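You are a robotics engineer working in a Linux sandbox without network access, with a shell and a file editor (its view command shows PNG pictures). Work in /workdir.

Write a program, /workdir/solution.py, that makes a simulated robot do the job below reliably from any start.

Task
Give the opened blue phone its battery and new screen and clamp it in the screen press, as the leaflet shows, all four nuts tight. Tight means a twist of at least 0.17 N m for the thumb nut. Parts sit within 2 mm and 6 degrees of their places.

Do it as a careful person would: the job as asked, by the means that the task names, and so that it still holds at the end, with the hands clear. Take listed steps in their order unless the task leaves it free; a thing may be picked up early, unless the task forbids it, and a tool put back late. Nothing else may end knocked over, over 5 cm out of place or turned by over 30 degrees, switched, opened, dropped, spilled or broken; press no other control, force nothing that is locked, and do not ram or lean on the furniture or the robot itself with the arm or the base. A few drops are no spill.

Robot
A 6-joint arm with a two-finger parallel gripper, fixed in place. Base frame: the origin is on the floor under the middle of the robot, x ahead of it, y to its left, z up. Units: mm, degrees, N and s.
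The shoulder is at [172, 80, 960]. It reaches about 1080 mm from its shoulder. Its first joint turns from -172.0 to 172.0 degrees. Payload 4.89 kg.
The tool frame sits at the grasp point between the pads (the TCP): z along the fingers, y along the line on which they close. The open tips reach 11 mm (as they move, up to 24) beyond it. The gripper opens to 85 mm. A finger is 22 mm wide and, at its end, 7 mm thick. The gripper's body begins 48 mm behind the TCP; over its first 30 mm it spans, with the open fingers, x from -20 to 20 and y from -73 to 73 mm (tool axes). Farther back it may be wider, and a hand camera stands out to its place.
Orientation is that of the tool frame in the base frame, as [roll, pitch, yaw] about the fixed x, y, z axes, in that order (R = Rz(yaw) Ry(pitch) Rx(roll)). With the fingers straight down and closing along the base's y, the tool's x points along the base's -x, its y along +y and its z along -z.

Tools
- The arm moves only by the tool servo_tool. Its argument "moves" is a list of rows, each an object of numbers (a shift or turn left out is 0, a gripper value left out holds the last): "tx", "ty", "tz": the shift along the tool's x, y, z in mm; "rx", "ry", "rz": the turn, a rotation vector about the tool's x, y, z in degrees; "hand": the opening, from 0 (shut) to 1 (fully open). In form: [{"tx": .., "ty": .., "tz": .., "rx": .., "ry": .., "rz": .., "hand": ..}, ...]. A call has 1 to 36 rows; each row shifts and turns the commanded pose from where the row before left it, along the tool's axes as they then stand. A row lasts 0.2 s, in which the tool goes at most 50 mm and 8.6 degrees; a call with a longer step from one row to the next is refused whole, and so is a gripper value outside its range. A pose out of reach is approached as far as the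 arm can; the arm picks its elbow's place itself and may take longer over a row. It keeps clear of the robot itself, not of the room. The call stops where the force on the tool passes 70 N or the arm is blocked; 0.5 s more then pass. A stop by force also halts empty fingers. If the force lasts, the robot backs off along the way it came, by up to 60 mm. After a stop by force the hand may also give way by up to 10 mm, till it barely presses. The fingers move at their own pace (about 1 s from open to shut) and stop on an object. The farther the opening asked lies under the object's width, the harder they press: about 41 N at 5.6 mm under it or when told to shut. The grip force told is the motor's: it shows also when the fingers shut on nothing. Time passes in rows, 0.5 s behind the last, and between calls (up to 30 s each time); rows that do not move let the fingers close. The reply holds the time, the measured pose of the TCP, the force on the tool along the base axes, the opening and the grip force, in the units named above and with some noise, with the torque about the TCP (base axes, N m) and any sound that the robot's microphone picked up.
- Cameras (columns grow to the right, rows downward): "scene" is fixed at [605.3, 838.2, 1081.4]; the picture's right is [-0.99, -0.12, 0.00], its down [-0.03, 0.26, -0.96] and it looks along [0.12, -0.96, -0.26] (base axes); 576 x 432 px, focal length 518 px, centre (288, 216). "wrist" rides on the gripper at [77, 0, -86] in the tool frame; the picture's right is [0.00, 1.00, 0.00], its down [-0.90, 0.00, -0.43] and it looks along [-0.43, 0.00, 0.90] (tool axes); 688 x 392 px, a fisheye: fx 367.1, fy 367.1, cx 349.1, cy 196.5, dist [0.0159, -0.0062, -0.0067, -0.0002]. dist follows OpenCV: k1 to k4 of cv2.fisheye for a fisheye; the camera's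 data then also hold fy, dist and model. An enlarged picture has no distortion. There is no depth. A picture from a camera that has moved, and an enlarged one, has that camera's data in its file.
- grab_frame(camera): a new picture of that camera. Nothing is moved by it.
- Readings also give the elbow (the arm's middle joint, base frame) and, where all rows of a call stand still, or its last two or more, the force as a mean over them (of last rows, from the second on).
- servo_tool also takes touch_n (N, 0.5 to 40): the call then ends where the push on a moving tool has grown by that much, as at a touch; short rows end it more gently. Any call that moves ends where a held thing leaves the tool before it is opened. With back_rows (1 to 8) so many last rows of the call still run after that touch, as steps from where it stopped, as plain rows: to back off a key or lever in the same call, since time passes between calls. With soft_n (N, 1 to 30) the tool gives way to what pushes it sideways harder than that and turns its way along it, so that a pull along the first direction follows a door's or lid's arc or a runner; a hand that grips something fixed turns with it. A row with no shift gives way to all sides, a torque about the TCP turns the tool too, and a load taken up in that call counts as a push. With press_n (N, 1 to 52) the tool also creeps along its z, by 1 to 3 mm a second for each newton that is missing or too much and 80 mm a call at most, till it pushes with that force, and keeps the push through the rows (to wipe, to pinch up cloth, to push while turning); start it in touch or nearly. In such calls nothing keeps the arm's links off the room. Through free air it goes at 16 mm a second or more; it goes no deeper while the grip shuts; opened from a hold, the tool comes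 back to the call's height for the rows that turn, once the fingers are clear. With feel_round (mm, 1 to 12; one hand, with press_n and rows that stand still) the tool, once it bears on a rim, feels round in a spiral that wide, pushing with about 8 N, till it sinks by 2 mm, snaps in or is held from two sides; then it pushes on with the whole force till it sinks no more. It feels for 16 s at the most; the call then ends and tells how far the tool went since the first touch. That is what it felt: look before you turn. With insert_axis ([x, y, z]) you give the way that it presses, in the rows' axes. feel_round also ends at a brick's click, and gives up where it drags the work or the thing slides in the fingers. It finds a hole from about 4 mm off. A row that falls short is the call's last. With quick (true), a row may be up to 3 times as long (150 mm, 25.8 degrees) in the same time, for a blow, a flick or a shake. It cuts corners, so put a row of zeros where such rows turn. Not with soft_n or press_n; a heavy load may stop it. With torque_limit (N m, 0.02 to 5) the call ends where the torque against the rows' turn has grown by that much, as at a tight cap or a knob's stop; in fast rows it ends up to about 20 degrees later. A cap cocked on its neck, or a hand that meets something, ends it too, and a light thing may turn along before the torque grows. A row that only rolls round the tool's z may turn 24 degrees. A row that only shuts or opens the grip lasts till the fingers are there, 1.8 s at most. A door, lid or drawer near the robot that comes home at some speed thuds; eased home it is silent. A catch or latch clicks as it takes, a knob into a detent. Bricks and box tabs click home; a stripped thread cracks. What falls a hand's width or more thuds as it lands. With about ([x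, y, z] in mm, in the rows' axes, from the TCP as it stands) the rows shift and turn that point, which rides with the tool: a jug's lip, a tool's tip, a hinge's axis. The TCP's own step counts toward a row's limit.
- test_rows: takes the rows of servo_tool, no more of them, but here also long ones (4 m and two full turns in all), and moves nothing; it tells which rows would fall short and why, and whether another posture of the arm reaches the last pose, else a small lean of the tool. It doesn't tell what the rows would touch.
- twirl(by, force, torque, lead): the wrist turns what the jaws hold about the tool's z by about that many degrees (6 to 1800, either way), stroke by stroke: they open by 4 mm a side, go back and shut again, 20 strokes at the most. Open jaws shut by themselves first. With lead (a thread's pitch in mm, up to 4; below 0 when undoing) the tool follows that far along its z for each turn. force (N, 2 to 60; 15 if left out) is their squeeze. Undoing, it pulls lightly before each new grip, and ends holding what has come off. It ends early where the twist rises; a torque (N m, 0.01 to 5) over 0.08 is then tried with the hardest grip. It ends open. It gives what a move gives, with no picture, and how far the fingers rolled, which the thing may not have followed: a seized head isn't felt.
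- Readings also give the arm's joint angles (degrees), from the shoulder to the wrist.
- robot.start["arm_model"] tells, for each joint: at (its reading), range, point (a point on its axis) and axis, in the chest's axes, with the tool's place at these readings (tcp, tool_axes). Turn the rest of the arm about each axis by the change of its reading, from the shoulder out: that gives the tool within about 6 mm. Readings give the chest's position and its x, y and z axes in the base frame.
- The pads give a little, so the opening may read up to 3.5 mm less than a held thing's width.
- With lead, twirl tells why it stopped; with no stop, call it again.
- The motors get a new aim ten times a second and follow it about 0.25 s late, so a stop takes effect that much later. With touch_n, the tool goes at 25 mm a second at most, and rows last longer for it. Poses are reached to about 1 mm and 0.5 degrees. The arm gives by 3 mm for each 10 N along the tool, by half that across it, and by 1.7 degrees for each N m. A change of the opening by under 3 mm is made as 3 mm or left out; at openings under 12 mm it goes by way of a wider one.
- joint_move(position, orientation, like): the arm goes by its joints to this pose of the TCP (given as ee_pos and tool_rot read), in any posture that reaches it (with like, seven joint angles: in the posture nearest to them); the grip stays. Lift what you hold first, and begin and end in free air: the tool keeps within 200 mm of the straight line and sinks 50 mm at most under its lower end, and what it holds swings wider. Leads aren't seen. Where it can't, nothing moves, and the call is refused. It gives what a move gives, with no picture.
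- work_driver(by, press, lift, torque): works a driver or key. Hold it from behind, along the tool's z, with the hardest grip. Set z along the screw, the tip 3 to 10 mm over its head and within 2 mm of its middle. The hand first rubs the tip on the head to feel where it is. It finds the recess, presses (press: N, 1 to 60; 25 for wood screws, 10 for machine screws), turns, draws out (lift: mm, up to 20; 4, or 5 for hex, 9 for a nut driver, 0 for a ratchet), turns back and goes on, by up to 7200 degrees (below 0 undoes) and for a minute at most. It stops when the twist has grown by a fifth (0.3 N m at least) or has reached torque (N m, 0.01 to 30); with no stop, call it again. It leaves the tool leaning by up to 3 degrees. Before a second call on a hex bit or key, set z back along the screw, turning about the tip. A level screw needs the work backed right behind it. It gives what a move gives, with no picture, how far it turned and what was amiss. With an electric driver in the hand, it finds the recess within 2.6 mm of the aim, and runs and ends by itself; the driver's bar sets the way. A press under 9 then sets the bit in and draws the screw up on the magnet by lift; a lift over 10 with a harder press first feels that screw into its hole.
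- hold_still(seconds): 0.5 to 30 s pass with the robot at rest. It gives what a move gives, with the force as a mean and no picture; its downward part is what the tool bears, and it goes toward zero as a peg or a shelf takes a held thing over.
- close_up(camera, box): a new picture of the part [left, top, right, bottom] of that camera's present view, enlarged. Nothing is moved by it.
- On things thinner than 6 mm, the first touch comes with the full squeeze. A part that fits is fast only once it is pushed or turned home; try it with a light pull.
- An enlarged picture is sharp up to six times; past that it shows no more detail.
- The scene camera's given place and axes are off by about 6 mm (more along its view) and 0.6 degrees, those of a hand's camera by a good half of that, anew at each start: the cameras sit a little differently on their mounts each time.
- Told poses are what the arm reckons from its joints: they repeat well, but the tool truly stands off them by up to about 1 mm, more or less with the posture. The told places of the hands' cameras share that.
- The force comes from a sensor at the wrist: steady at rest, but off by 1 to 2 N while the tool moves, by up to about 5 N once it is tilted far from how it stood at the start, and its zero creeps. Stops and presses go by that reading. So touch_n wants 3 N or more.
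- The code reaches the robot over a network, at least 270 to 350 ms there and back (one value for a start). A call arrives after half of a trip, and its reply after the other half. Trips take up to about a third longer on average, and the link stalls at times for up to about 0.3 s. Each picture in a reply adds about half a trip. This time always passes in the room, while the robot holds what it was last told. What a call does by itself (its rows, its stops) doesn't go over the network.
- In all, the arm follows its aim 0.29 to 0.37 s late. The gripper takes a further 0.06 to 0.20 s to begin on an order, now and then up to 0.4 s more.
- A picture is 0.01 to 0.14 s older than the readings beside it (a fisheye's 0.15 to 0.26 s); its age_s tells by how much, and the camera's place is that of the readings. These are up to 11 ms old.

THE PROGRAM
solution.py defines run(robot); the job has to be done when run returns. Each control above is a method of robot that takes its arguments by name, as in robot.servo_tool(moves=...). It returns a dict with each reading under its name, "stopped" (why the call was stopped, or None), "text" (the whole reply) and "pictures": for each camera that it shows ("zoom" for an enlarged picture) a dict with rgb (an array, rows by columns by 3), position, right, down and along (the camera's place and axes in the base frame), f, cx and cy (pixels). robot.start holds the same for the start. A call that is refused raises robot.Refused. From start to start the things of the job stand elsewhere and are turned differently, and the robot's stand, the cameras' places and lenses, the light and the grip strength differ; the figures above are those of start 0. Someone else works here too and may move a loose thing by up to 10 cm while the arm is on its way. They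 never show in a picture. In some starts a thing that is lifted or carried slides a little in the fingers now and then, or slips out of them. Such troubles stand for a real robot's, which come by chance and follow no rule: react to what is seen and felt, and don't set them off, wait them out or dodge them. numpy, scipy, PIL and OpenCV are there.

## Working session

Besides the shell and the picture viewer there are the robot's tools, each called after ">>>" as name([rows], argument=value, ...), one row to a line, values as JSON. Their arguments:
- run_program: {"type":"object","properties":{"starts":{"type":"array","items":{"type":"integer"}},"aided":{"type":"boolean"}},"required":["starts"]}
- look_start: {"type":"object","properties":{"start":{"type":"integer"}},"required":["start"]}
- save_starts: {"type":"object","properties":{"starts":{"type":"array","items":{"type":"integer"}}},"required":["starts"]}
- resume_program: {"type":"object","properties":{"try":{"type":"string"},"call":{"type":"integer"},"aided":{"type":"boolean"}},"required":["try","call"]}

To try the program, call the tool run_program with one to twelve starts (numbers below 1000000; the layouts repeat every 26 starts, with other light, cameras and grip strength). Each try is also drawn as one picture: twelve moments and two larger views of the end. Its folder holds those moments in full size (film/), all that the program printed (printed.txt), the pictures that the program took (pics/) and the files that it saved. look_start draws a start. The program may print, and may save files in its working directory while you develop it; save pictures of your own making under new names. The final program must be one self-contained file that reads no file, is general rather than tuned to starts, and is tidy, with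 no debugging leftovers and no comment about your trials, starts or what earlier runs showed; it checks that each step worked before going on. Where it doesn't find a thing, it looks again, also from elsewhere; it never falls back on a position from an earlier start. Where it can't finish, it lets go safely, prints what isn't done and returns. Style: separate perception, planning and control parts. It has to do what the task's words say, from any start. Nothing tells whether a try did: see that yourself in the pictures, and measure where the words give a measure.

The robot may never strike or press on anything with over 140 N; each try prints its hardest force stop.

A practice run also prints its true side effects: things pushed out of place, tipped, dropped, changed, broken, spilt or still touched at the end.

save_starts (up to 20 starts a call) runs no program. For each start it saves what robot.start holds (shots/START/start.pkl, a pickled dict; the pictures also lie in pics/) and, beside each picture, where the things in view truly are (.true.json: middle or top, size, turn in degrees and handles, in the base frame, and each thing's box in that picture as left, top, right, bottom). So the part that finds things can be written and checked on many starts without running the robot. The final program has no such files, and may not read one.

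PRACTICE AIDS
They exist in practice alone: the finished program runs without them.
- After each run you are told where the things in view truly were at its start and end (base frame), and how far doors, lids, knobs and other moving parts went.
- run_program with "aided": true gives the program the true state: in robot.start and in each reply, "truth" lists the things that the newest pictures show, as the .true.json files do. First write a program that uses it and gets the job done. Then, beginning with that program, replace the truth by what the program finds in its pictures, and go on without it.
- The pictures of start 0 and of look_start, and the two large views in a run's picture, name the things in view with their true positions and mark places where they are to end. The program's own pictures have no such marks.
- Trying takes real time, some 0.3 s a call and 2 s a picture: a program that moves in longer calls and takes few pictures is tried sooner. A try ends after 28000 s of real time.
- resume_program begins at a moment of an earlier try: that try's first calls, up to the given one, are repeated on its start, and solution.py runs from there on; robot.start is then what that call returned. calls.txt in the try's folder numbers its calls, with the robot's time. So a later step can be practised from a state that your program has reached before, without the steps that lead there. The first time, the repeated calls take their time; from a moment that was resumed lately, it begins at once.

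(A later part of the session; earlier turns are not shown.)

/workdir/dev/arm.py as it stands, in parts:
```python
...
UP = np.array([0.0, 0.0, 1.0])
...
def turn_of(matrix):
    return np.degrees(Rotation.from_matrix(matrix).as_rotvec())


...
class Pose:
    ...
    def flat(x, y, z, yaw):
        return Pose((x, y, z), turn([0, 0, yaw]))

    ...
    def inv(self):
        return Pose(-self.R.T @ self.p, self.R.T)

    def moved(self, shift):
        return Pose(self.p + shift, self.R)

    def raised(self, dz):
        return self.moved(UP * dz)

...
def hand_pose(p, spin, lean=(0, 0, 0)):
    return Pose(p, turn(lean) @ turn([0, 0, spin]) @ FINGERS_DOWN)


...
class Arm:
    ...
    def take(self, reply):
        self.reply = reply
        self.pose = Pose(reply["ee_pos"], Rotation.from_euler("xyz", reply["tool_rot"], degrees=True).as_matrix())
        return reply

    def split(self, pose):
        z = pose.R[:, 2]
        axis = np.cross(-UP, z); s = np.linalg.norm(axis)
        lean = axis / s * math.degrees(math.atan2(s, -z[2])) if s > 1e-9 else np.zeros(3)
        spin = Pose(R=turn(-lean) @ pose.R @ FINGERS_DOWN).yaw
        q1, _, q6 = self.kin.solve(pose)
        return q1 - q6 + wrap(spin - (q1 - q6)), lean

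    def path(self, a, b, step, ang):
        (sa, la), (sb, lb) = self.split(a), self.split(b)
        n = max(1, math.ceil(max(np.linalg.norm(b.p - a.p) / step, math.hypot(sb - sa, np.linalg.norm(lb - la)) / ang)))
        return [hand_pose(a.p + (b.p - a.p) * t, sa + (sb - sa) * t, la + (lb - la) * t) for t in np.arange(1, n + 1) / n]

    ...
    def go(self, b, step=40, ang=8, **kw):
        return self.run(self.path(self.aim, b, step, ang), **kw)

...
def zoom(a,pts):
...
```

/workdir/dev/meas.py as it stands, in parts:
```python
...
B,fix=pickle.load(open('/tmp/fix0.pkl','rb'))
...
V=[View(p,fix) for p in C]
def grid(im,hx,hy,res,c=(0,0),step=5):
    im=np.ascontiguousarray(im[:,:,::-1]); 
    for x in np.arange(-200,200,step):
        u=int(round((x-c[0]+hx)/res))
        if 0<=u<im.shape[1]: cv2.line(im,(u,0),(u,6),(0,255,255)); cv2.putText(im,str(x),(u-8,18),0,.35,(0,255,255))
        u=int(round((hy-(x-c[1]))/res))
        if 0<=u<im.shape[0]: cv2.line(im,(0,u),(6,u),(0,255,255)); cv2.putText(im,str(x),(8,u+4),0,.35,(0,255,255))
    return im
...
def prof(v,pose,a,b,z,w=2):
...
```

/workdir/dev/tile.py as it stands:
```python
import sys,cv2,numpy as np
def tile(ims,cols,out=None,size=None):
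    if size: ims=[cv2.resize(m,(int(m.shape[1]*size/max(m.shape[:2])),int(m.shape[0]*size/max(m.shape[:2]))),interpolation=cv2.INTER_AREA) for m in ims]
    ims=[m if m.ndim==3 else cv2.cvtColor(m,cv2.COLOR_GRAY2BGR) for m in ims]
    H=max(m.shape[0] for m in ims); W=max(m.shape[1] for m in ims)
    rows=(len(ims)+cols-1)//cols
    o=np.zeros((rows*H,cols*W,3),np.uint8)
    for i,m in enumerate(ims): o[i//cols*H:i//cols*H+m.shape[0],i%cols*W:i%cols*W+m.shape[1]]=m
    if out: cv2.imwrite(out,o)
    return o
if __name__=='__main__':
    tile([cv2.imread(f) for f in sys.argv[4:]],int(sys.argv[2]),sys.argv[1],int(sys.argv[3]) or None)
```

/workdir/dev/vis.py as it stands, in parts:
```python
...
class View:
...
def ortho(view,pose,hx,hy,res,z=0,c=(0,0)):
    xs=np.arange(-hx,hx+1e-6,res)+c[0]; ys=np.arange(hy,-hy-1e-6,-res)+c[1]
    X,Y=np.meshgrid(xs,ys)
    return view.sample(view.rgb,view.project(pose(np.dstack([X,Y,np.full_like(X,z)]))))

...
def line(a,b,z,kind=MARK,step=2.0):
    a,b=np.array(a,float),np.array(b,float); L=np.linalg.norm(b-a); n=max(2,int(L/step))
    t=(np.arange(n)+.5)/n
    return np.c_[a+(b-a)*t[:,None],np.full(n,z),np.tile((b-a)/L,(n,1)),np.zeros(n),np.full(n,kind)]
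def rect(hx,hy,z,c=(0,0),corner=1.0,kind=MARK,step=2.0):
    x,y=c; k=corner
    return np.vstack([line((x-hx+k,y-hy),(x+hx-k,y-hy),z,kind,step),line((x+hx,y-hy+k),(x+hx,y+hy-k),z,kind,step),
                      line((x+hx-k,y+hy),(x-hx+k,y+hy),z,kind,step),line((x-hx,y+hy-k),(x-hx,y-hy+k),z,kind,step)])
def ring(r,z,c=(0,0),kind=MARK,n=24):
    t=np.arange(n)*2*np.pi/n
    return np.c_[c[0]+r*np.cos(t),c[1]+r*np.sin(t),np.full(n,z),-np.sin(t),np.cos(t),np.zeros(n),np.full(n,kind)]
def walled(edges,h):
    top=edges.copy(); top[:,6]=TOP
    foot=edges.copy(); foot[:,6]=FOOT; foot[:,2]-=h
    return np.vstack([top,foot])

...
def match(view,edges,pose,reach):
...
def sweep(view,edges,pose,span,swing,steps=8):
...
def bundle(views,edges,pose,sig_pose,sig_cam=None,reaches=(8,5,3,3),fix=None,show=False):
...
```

```bash
cd /workdir; cat > /tmp/b.py <<'E'
import sys; sys.path.insert(0,'/workdir/dev')
from meas import *
best=[]
for sx,sy in[(1,1),(-1,1),(1,-1),(-1,-1)]:
    r=[]
    for x in(44,46,48):
      for y in(34,36,38):
        for z in (51,53,55):
            e=ring(2.1,0,n=12); P=B@Pose((sx*x,sy*y,z))
            sc=np.mean([match(v,e,P,5)[2].mean() for v in V]); r.append((sc,x,y,z))
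    r.sort(); _,x,y,z=r[-1]
    p,q,_=bundle(V,ring(2.1,0),B@Pose((sx*x,sy*y,z)),[2,2,3,0,0,0],reaches=(6,4,3,2,2)); print(r[-1],(B.inv()@p).p.round(2),round(q,2))
print(prof(V[9],B,(33,-102),(33,-88),0,3), (B.inv()(V[9].cam.p)))
print(prof(V[10],B,(33,-102),(33,-88),0,3), (B.inv()(V[10].cam.p)))
print(prof(V[11],B,(56,0),(76,0),0,3), prof(V[11],B,(-76,0),(-56,0),0,3), (B.inv()(V[11].cam.p)))
D=pickle.load(open('runs/010_start0/data.pkl','rb'))
W=pickle.load(open('runs/006_start0/views.pkl','rb'))
out={}
def get(name,i=0): 
    t,p=[x for x in D['parts'] if x[0]['name']==name][i]; return t,View(p,fix)
t,v=get('opened phone'); v2=View(W['opened phone',1][0],fix); v3=View(W['opened phone',0][0],fix)
P=Pose.flat(*t['centre'][:2],750,t['yaw']); e=walled(rect(29,61,0,corner=8),8)
P,q,_=bundle([v,v2,v3],e,sweep(v,e,P,3,2),[3,3,3,0,0,3]); print('phone',P,q); out['phone']=(P,[v,v2,v3])
ims=[grid(ortho(u,P,34,66,.15,-1),34,66,.15) for u in(v,v2,v3)]
t,v=get('new screen'); v2=View(W['new screen',1][0],fix); v3=View(W['new screen',0][0],fix)
P=Pose.flat(*t['centre'][:2],757,t['yaw']); e=walled(rect(27,59,0,corner=8),3)
P,q,_=bundle([v,v2,v3],e,sweep(v,e,P,3,2),[3,3,3,0,0,3]); print('screen',P,q); out['screen']=(P,[v,v2,v3])
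ims+=[grid(ortho(v,P,34,66,.15,0),34,66,.15)]
tile(ims,4,'/tmp/a.png')
t,v=get('flat battery'); v2=View(W['flat battery',1][0],fix); v3=View(W['flat battery',0][0],fix)
P=Pose.flat(*t['centre'][:2],758,t['yaw']); e=walled(rect(18,33,0,corner=3),4)
P,q,_=bundle([v,v2,v3],e,sweep(v,e,P,3,2),[3,3,3,0,0,3]); print('batt',P,q); out['batt']=(P,[v,v2,v3])
ims=[grid(ortho(v,P,22,40,.12,0),22,40,.12)]
t,v=get('end stop'); v2=View(W['end stop',1][0],fix); v3=View(W['end stop',0][0],fix)
P=Pose.flat(*t['centre'][:2],772,t['yaw']-90); 
e=np.vstack([ring(3.6,0,(0,18)),ring(3.6,0,(0,-18))])
P=max([bundle([v,v2,v3],e,sweep(v,e,P@Pose((dx,0,0)),3,2),[3,3,3,0,0,3]) for dx in(-5,5)],key=lambda t:t[1]); print('stop',P[:2]); P=P[0]; out['stop']=(P,[v,v2,v3])
ims+=[grid(ortho(u,P,24,40,.12,0),24,40,.12) for u in(v,v2,v3)]
tile(ims,4,'/tmp/b.png')
pickle.dump(out,open('/tmp/geo.pkl','wb'))
E
python3 /tmp/b.py
```

```text
[ 76.83  -0.19 -86.7  -19.97 -19.98  88.41] [0.32 0.43 0.12 0.04 0.05 0.04]
(np.float32(0.8426046), 46, 34, 51) [45.09 32.25 53.19] 0.82
(np.float32(0.82563937), 46, 34, 51) [-45.23  32.23  53.19] 0.85
(np.float32(0.7219511), 46, 34, 51) [ 45.43 -33.08  51.54] 0.44
(np.float32(0.7017637), 46, 34, 51) [-45.77 -32.86  51.79] 0.45
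[(-96.55, 0.49), (-92.0, 0.33), (-91.1, 0.08), (-90.1, 0.59)] [  14.896202   -170.77949866  201.38070209]
[(-91.9, 0.43), (-91.3, 0.09), (-90.35, 0.48)] [  2.28529437 -23.74658133 230.1009679 ]
[(61.6, 0.31), (62.2, 0.18), (63.2, 0.06)] [(-62.0, 0.27)] [ 85.64302541 -89.86663496 228.49693229]
phone <906.44 157.73 751.02 yaw -94.09 tilt 0.00> 0.7500455870149163
screen <680.11 203.95 756.22 yaw -91.04 tilt 0.00> 0.8868422956038684
batt <681.47 290.03 758.02 yaw -91.03 tilt 0.00> 0.7195462731420099
stop (<839.13 -173.96 771.76 yaw 78.70 tilt 0.00>, 0.5388119750098971)
```

View /tmp/a.png

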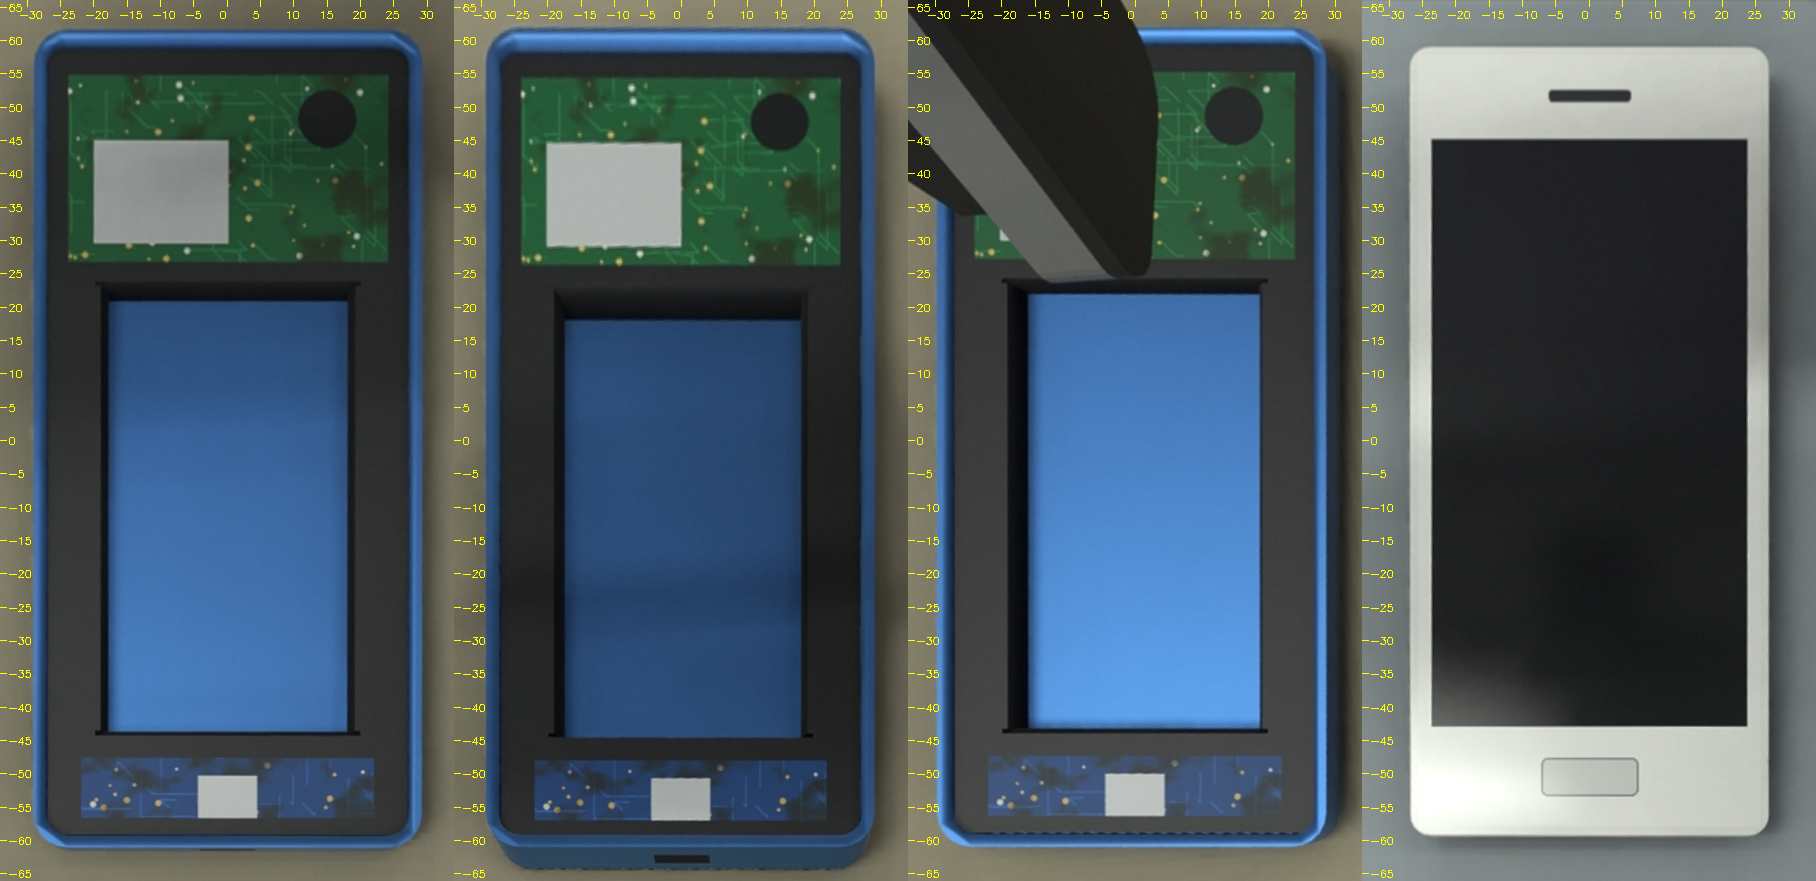

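View /tmp/b.png

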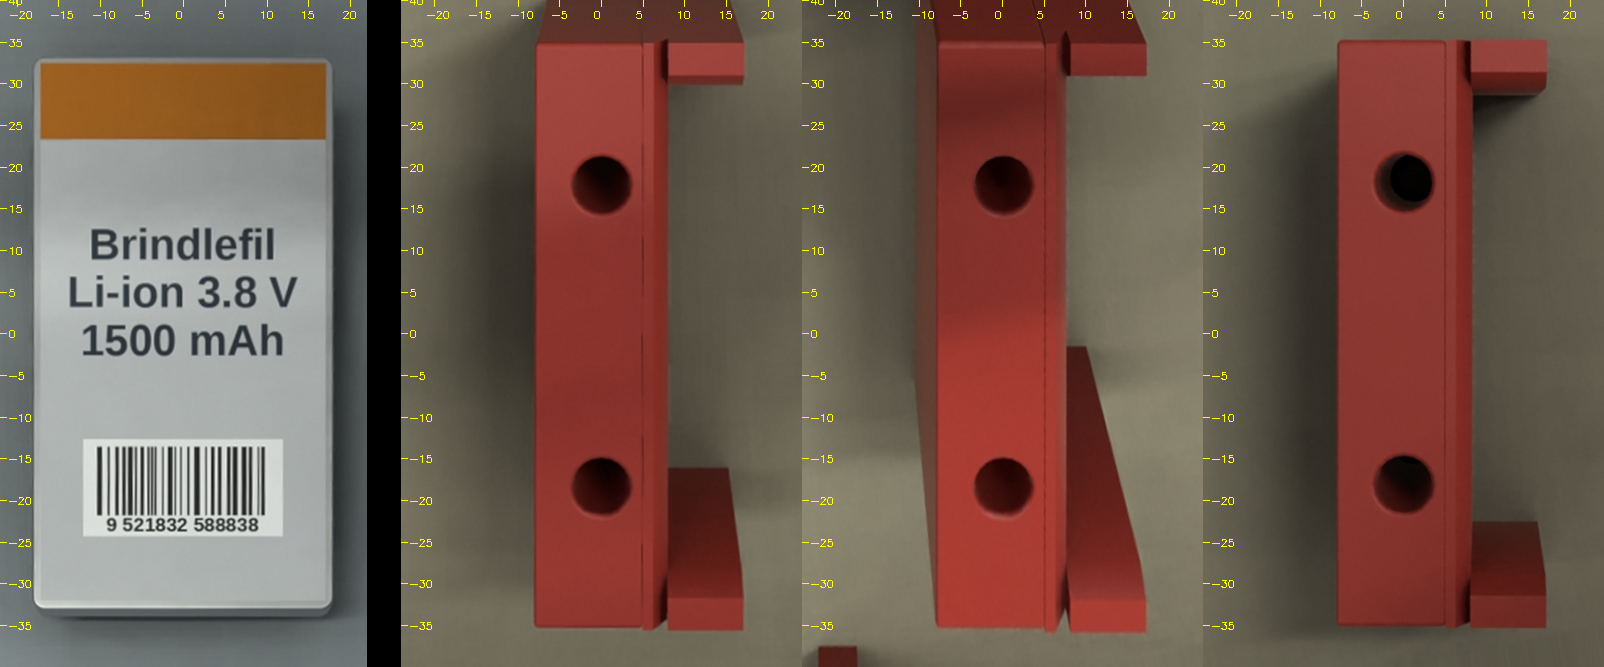

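```bash
cd /workdir; cat dev/arm.py > solution.py; cat >> solution.py <<'E'
import pickle
def run(robot):
    a=Arm(robot); O=a.kin.origin
    T=robot.start['truth']
    def th(n,i=0):
        t=[t for t in T if t['name']==n][i]; return t,Pose.flat(*t['centre'][:2],t['foot_top_z'][1],t['yaw'])
    t,B=th('press base'); B.p[2]=755
    D=dict(cal=[],parts={},fingers=[])
    pts=B([[x,y,0] for x in(-66,66) for y in(-96,96)])
    for s,h,dx,dy,lean in [(0,150,0,0,0),(0,150,0,-110,0),(0,150,0,110,0),(100,150,0,0,0),(-100,150,0,0,0),(155,150,0,0,0),(0,120,30,0,18),(0,150,-60,0,-20),(0,230,0,0,0)]:
        a.go(hand_pose(B.p+[dx,dy,h],-12+s,(0,-lean,0)),rest=2)
        D['cal'].append(zoom(a,pts))
    for n,i in [('opened phone',0),('new screen',0),('flat battery',0),('end stop',1),('clamp bar',0),('thumb nut',2),('press plate',0),('top pad',0),('thick pad',0)]:
        t,P=th(n,i); sx,sy,sz=t['size']; D['parts'][n]=(t,[])
        for s in (0,90,-90,150):
            g=hand_pose(P.p+UP*110,s-10); g=g.moved(g.R[:,0]*(25 if s else 0))
            a.go(g,rest=2)
            D['parts'][n][1].append(zoom(a,P([[x*(sx/2+8),y*(sy/2+8),z] for x in(-1,1) for y in(-1,1) for z in(0,-sz)])))
    a.go(hand_pose([560,-60,1000],0)); a.go(hand_pose([740,130,830],0))
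    for w in (85,58,36,16):
        a.run([a.aim],hand=w/85); a.take(robot.hold_still(seconds=1))
        p=robot.grab_frame(camera='wrist')['pictures']['wrist']; p['tool']=(a.pose.p,a.pose.R); p['width']=a.reply['grip_width']; D['fingers'].append(p)
        D['fingers'].append(zoom(a,a.pose([[x,y*(w/2+20),z] for x in(-12,12) for y in(-1,1) for z in(-20,26)])))
    pickle.dump(D,open('geo.pkl','wb'))
    a.run([a.aim],hand=0)
    def touch(name,P,spin):
        a.go(hand_pose([*a.aim.p[:2],880],a.split(a.aim)[0])); a.go(hand_pose([*P[:2],880],spin)); a.go(hand_pose(P+UP*32,spin),rest=1)
        a.go(hand_pose(P+UP*14,spin),step=1.5,touch_n=3); a.take(robot.hold_still(seconds=.5)); print(name,round(a.pose.p[2]-23.7,2),a.reply['contact_force'],a.reply['grip_width'])
    touch('mat',np.array([740,130,742]),0)
    touch('base',B.p,0)
    t,P=th('opened phone'); touch('deck',P([0,42,0]),t['yaw']-90); touch('bay',P([0,-10,-4]),t['yaw']-90); touch('rim',P([29,0,0]),t['yaw']-90)
    t,P=th('new screen'); touch('screen',P.p,t['yaw']+90)
    t,P=th('flat battery'); touch('batt',P.p,t['yaw']+90); touch('board',P([-34,0,-8]),t['yaw']+90)
    a.go(a.aim.raised(100))
E
```

```text
(no output)
```

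>>> run_program(starts=[4], aided=true)

```text
start 4: the program ran to its end; ended at 344 s after 150 calls; force stops 0; side effects: none; picture: runs/011_start4/film.png
truly, at the start (base frame, mm): press base middle [656.0, -58.0, 775.0], turned 80.0 degrees; end stop middle [820.0, -43.0, 757.0], turned 96.0 degrees; end stop middle [548.0, -192.0, 757.0], turned 78.0 degrees; thick pad middle [836.0, 71.0, 746.0], turned -94.0 degrees; top pad middle [573.0, 71.0, 746.0], turned -88.0 degrees; opened phone middle [840.0, 170.0, 746.0], turned 81.0 degrees; flat battery middle [625.0, 261.0, 756.0], turned -72.0 degrees; new screen middle [651.0, 179.0, 755.0], turned -72.0 degrees; press plate middle [927.0, 269.0, 746.0], turned 76.0 degrees; clamp bar middle [617.0, -257.0, 747.0], turned -113.0 degrees; clamp bar middle [540.0, -312.0, 747.0], turned 80.0 degrees; thumb nut middle [772.0, -174.0, 749.0], turned 154.0 degrees; thumb nut middle [782.0, -315.0, 749.0], turned 129.0 degrees; thumb nut middle [701.0, -266.0, 749.0], turned 8.0 degrees; thumb nut middle [508.0, -106.0, 749.0], turned -169.0 degrees; zoom lens middle [590.0, -554.0, 789.0], turned -90.0 degrees
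truly, at the end (base frame, mm): press base middle [656.0, -58.0, 775.0], turned 80.0 degrees; end stop middle [820.0, -43.0, 757.0], turned 96.0 degrees; end stop middle [548.0, -192.0, 757.0], turned 78.0 degrees; thick pad middle [836.0, 71.0, 746.0], turned -94.0 degrees; top pad middle [573.0, 71.0, 746.0], turned -88.0 degrees; opened phone middle [840.0, 170.0, 746.0], turned 81.0 degrees; flat battery middle [625.0, 260.0, 756.0], turned -72.0 degrees; new screen middle [651.0, 178.0, 755.0], turned -72.0 degrees; press plate middle [927.0, 269.0, 746.0], turned 76.0 degrees; clamp bar middle [617.0, -257.0, 747.0], turned -113.0 degrees; clamp bar middle [540.0, -312.0, 747.0], turned 80.0 degrees; thumb nut middle [772.0, -174.0, 749.0], turned 154.0 degrees; thumb nut middle [782.0, -315.0, 749.0], turned 129.0 degrees; thumb nut middle [701.0, -266.0, 749.0], turned 8.0 degrees; thumb nut middle [508.0, -106.0, 749.0], turned -169.0 degrees; parts board middle [640.0, 215.0, 748.0], turned -72.0 degrees
mat 742.4 [0.1, -0.1, -0.4] 0.0
base 756.4 [0.1, 0.1, 0.3] 0.0
deck 749.0 [0.3, -0.1, 0.1] 0.0
bay 744.4 [0.2, 0.1, 0.4] 0.0
rim 750.3 [0.7, -0.1, 0.2] 0.0
screen 756.9 [0.0, 0.1, 0.1] 0.0
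batt 758.4 [-0.2, -0.4, 0.4] 0.0
board 747.0 [-0.3, 0.1, 0.2] 0.0
```

```bash
cd /workdir; cat > /tmp/b.py <<'E'
import sys; sys.path.insert(0,'/workdir/dev')
from vis import *
from tile import tile
import pickle,glob
np.set_printoptions(suppress=True,linewidth=200)
D=pickle.load(open('runs/011_start4/geo.pkl','rb'))
E=np.vstack([walled(rect(62,92,0,corner=8),14),rect(35.2,5.1,0,(0,-85.1))])
C=D['cal']; V=[View(p) for p in C]
M=[Pose(*p['tool']).inv()@v.told for p,v in zip(C,V)]
mount=Pose(np.mean([m.p for m in M],0),Rotation.from_matrix([m.R for m in M]).mean().as_matrix())
def mk(p,mode,fix=None):
    v=View(p); v.tool=Pose(p['tool'][0],v.told.R@mount.R.T)
    if mode==1: v.told=v.tool@mount
    v.cam=v.told@(fix or Pose()); return v
for mode in (0,1):
    V=[mk(p,mode) for p in C]
    B,q,fix=bundle(V,E,Pose.flat(656,-58,756,80),[5,5,5,0,0,5],[4,4,6,.5,.5,.5],reaches=(25,18,12,8,5,3,3))
    R=np.array([(B.inv()@bundle([v],E,B,[5,5,0,0,0,5])[0]).p[:2] for v in V]); m=mount@fix
    print(mode,B,round(q,3),R.std(0).round(3),m.p.round(2),turn_of(m.R).round(2))
def seg(name,V,P,e,reach=(5,3,2,2)):
    e=e.copy(); c=e[:,:3].mean(0); e[:,:3]-=c
    sig=[1,1,1.5,0,0,0]
    if np.ptp(e[:,0])<.01: sig[1]=0
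    if np.ptp(e[:,1])<.01: sig[0]=0
    p,q,_=bundle(V,e,P@Pose(c),sig,reaches=reach); print('  ',name,(P.inv()@p).p.round(2),round(q,2))
def box(name,V,P,x0,x1,y0,y1,z,k=1.5):
    seg(name+' x0',V,P,line((x0,y0+k),(x0,y1-k),z)); seg(name+' x1',V,P,line((x1,y0+k),(x1,y1-k),z))
    seg(name+' y0',V,P,line((x0+k,y0),(x1-k,y0),z)); seg(name+' y1',V,P,line((x0+k,y1),(x1-k,y1),z))
def part(n,e,dyaw=0,dx=(0,)):
    t,ps=D['parts'][n]; V=[mk(p,1,fix) for p in ps]
    P=Pose.flat(*t['centre'][:2],t['foot_top_z'][1],t['yaw']+dyaw)
    P,q,_=max([bundle(V,e,sweep(V[0],e,P@Pose((d,0,0)),3,2),[3,3,3,0,0,3]) for d in dx],key=lambda t:t[1]); print(n,P,round(q,2)); return V,P
if __name__=='__main__':
  for c in [(45,32),(-45,32),(45,-32),(-45,-32)]: seg('stud',V,B,ring(2.1,53,c))
  for c in [(18,69.6),(-18,69.6),(18,-69.6),(-18,-69.6)]: seg('pin',V,B,ring(2,12,c))
  box('label',V,B,-35.2,35.2,-90.2,-80,0)
  V,P=part('opened phone',walled(rect(29,61,0,corner=8),8))
  box('pcb',V,P,-24,24,27,55,-1.5); box('chip',V,P,-20,0,29.5,45,-1.5); box('low',V,P,-22,22,-56.5,-47.5,-1.5); box('port',V,P,-4.5,4.5,-56.5,-50,-1.5,1)
  box('floor',V,P,-18.4,18.4,-43.4,23.4,-6); box('bay',V,P,-19.2,19.2,-44,24,-1.5); box('rim',V,P,-27.2,27.2,-59.2,59.2,-1.2,6); box('out',V,P,-29,29,-61,61,0,6)
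  V,P=part('new screen',walled(rect(27,59,0,corner=5),2.5)); box('disp',V,P,-23.7,23.7,-43,45,0); box('slit',V,P,-6,6,50.6,52.4,0,.5); box('home',V,P,-7,7,-53.3,-47.7,0,1)
  V,P=part('flat battery',walled(rect(18,33,0,corner=3),4)); box('orange',V,P,-17,17,23.3,32.3,0); box('code',V,P,-12,12,-24.2,-12.6,0);  box('out',V,P,-18,18,-33,33,0)
  V,P=part('end stop',np.vstack([ring(3.6,0,(0,18)),ring(3.6,0,(0,-18))]),-90,(-4.5,4.5)); box('body',V,P,-8,8,-35,35,0); seg('f',V,P,line((8,-25),(8,25),-3)); seg('ear',V,P,line((17.2,32),(17.2,34.5),0)); seg('ear',V,P,line((9,29.6),(16,29.6),-30));seg('ear',V,P,line((9,-29.6),(16,-29.6),-30)); seg('ear',V,P,line((9,31.5),(16,31.5),0))
  V,P=part('clamp bar',walled(rect(8,56,0,corner=1),10),90); seg('hole',V,P,ring(3.6,0,(0,45))); seg('hole',V,P,ring(3.6,0,(0,-45)))
  for r in(3.2,3.4,3.6,3.8,4): print(r,bundle(V,np.vstack([ring(r,0,(0,45)),ring(r,0,(0,-45))]),P,[1,1,1,0,0,0])[1])
  V,P=part('thumb nut',walled(ring(12,0),14))
  for r in(2.8,3,3.2,3.4,3.6,3.8,4,11.4,11.6,11.8,12,12.2): print(r,bundle(V,ring(r,0),P,[.3,.3,.3,0,0,0])[:2])
  for n in('press plate','top pad','thick pad'): V,P=part(n,walled(rect(29,61,0,corner=8),8))
  tile([p['rgb'][:,:,::-1] for p in D['fingers'][::2]],2,'/tmp/a.png'); tile([p['rgb'][:,:,::-1] for p in D['fingers'][1::2]],4,'/tmp/b.png',460)
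E
cp /tmp/b.py dev/geo.py; python3 dev/geo.py
```

```text
0 <655.47 -57.84 754.71 yaw 79.86 tilt 0.00> 0.782 [0.35  0.337] [ 75.01   1.51 -82.46] [-20.07 -19.93  88.29]
1 <655.88 -58.03 755.19 yaw 79.87 tilt 0.00> 0.808 [0.342 0.173] [ 75.06   1.24 -82.83] [-20.13 -19.94  88.26]
   stud [45.03 32.06 53.48] 0.9
   stud [-45.04  32.09  53.58] 0.89
   stud [ 45.03 -32.02  53.55] 0.85
   stud [-44.96 -32.03  53.52] 0.84
   pin [18.08 69.64 12.1 ] 0.78
   pin [-17.93  69.61  12.07] 0.77
   pin [ 18.09 -69.6   12.4 ] 0.75
   pin [-17.86 -69.56  12.54] 0.67
   label x0 [-35.12 -85.1    0.34] 0.86
   label x1 [ 35.1  -85.1    0.51] 0.97
   label y0 [ -0.   -90.01   0.82] 0.94
   label y1 [  0.   -79.93   0.69] 0.92
opened phone <840.55 169.59 749.78 yaw 81.31 tilt 0.00> 0.82
   pcb x0 [-24.06  41.    -1.27] 0.89
   pcb x1 [24.   41.   -1.41] 0.78
   pcb y0 [ 0.   27.01 -1.55] 0.78
   pcb y1 [ 0.   55.11 -1.59] 0.8
   chip x0 [-20.26  37.25  -1.25] 0.98
   chip x1 [ 0.05 37.25 -1.39] 0.94
   chip y0 [-10.    29.72  -1.57] 0.96
   chip y1 [-10.    45.33  -1.59] 0.97
   low x0 [-22.08 -52.    -1.32] 0.9
   low x1 [ 22.08 -52.    -1.42] 0.82
   low y0 [  0.   -56.68  -1.34] 0.91
   low y1 [  0.   -47.61  -1.39] 0.85
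   port x0 [ -4.49 -53.25  -1.35] 0.95
   port x1 [  4.47 -53.25  -1.42] 0.92
   port y0 [  0.   -56.68  -1.34] 0.99
   port y1 [  0.   -50.29  -1.38] 0.97
   floor x0 [-18.45 -10.    -6.12] 0.76
   floor x1 [ 18.29 -10.    -5.63] 0.75
   floor y0 [  0.   -43.43  -5.67] 0.93
   floor y1 [ 0.   23.21 -5.6 ] 0.97
   bay x0 [-19.2  -10.    -1.56] 0.74
   bay x1 [ 19.01 -10.    -1.06] 0.98
   bay y0 [  0.   -44.26  -1.41] 0.78
   bay y1 [ 0.   23.92 -1.01] 0.96
   rim x0 [-27.58  -0.    -1.13] 0.7
   rim x1 [27.36 -0.   -1.7 ] 0.82
   rim y0 [  0.   -59.39  -1.56] 0.76
   rim y1 [ 0.   59.35 -1.84] 0.81
   out x0 [-29.12   0.    -0.19] 0.94
   out x1 [29.1   0.   -0.19] 0.92
   out y0 [  0.   -61.18  -0.34] 0.91
   out y1 [ 0.   60.82  0.27] 0.91
new screen <651.39 179.14 756.05 yaw -72.39 tilt 0.00> 0.71
   disp x0 [-23.35   1.     0.33] 0.87
   disp x1 [23.79  1.    0.29] 0.91
   disp y0 [ -0.   -42.66  -0.1 ] 0.96
   disp y1 [-0.   45.1  -0.17] 0.93
   slit x0 [-5.84 51.5   0.3 ] 0.9
   slit x1 [ 6.38 51.5   0.27] 0.9
   slit y0 [ 0.   50.64  0.04] 0.97
   slit y1 [ 0.   52.44 -0.08] 0.97
   home x0 [ -7.17 -50.5    0.26] 0.56
   home x1 [  7.05 -50.5    0.16] 0.53
   home y0 [ -0.   -53.28  -0.03] 0.7
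   home y1 [  0.   -47.42   0.74] 0.71
flat battery <625.65 260.80 757.46 yaw -72.39 tilt 0.00> 0.76
   orange x0 [-17.1  27.8   0.3] 0.94
   orange x1 [17.02 27.8   0.27] 0.89
   orange y0 [ 0.   22.98  0.59] 0.86
   orange y1 [-0.   32.02  0.48] 0.86
   code x0 [-12.   -18.4    0.39] 0.84
   code x1 [ 11.89 -18.4    0.44] 0.82
   code y0 [ -0.   -24.22  -0.51] 0.84
   code y1 [  0.   -12.82   0.47] 0.82
   out x0 [-17.96   0.     0.01] 0.97
   out x1 [17.8  -0.    0.22] 0.89
   out y0 [  0.   -32.91   0.16] 0.96
   out y1 [ 0.   32.79  0.29] 0.9
end stop <543.58 -191.41 771.61 yaw -12.39 tilt 0.00> 0.62
   body x0 [-8.13  0.   -0.74] 0.7
   body x1 [ 7.85  0.   -0.4 ] 0.43
   body y0 [  0.   -35.04   0.39] 0.65
   body y1 [ 0.   34.92 -0.21] 0.88
   f [ 7.96  0.   -2.61] 0.57
   ear [17.07 33.25 -0.3 ] 0.71
   ear [ 12.5   29.47 -30.13] 0.53
   ear [ 12.5  -29.46 -30.17] 0.31
   ear [12.5  31.22 -0.07] 0.93
clamp bar <617.02 -257.59 751.22 yaw -22.62 tilt 0.00> 0.72
   hole [ 0.02 44.95  0.08] 0.73
   hole [ -0.13 -44.96   0.25] 0.73
3.2 0.4316915417923161
3.4 0.4645163563888093
3.6 0.7427523390977308
3.8 0.9026066217262695
4 0.5624042932484846
thumb nut <700.73 -266.40 755.63 yaw 6.00 tilt 0.00> 0.54
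2.8 (<700.64 -266.38 755.93 yaw 6.00 tilt 0.00>, 0.3889006386683896)
3 (<700.78 -266.46 755.80 yaw 6.00 tilt 0.00>, 0.4561481460562871)
3.2 (<700.74 -266.37 755.40 yaw 6.00 tilt 0.00>, 0.5516991031021709)
3.4 (<700.74 -266.50 755.27 yaw 6.00 tilt 0.00>, 0.493832656702317)
3.6 (<700.69 -266.37 756.04 yaw 6.00 tilt 0.00>, 0.4702225594412905)
3.8 (<700.87 -266.36 755.61 yaw 6.00 tilt 0.00>, 0.5554546768664572)
4 (<700.72 -266.40 755.61 yaw 6.00 tilt 0.00>, 0.7512738354167814)
11.4 (<700.47 -266.02 755.73 yaw 6.00 tilt 0.00>, 0.09501923673538144)
11.6 (<700.54 -266.15 755.83 yaw 6.00 tilt 0.00>, 0.16625973381601938)
11.8 (<700.70 -266.39 756.01 yaw 6.00 tilt 0.00>, 0.30949732650704526)
12 (<700.72 -266.40 755.64 yaw 6.00 tilt 0.00>, 0.6719480392222096)
12.2 (<700.67 -266.42 755.35 yaw 6.00 tilt 0.00>, 0.6017177602056526)
press plate <927.15 268.86 748.70 yaw 75.82 tilt 0.00> 0.67
top pad <573.06 71.01 749.48 yaw -88.04 tilt 0.00> 0.76
thick pad <836.48 71.13 749.30 yaw -93.57 tilt 0.00> 0.89
```

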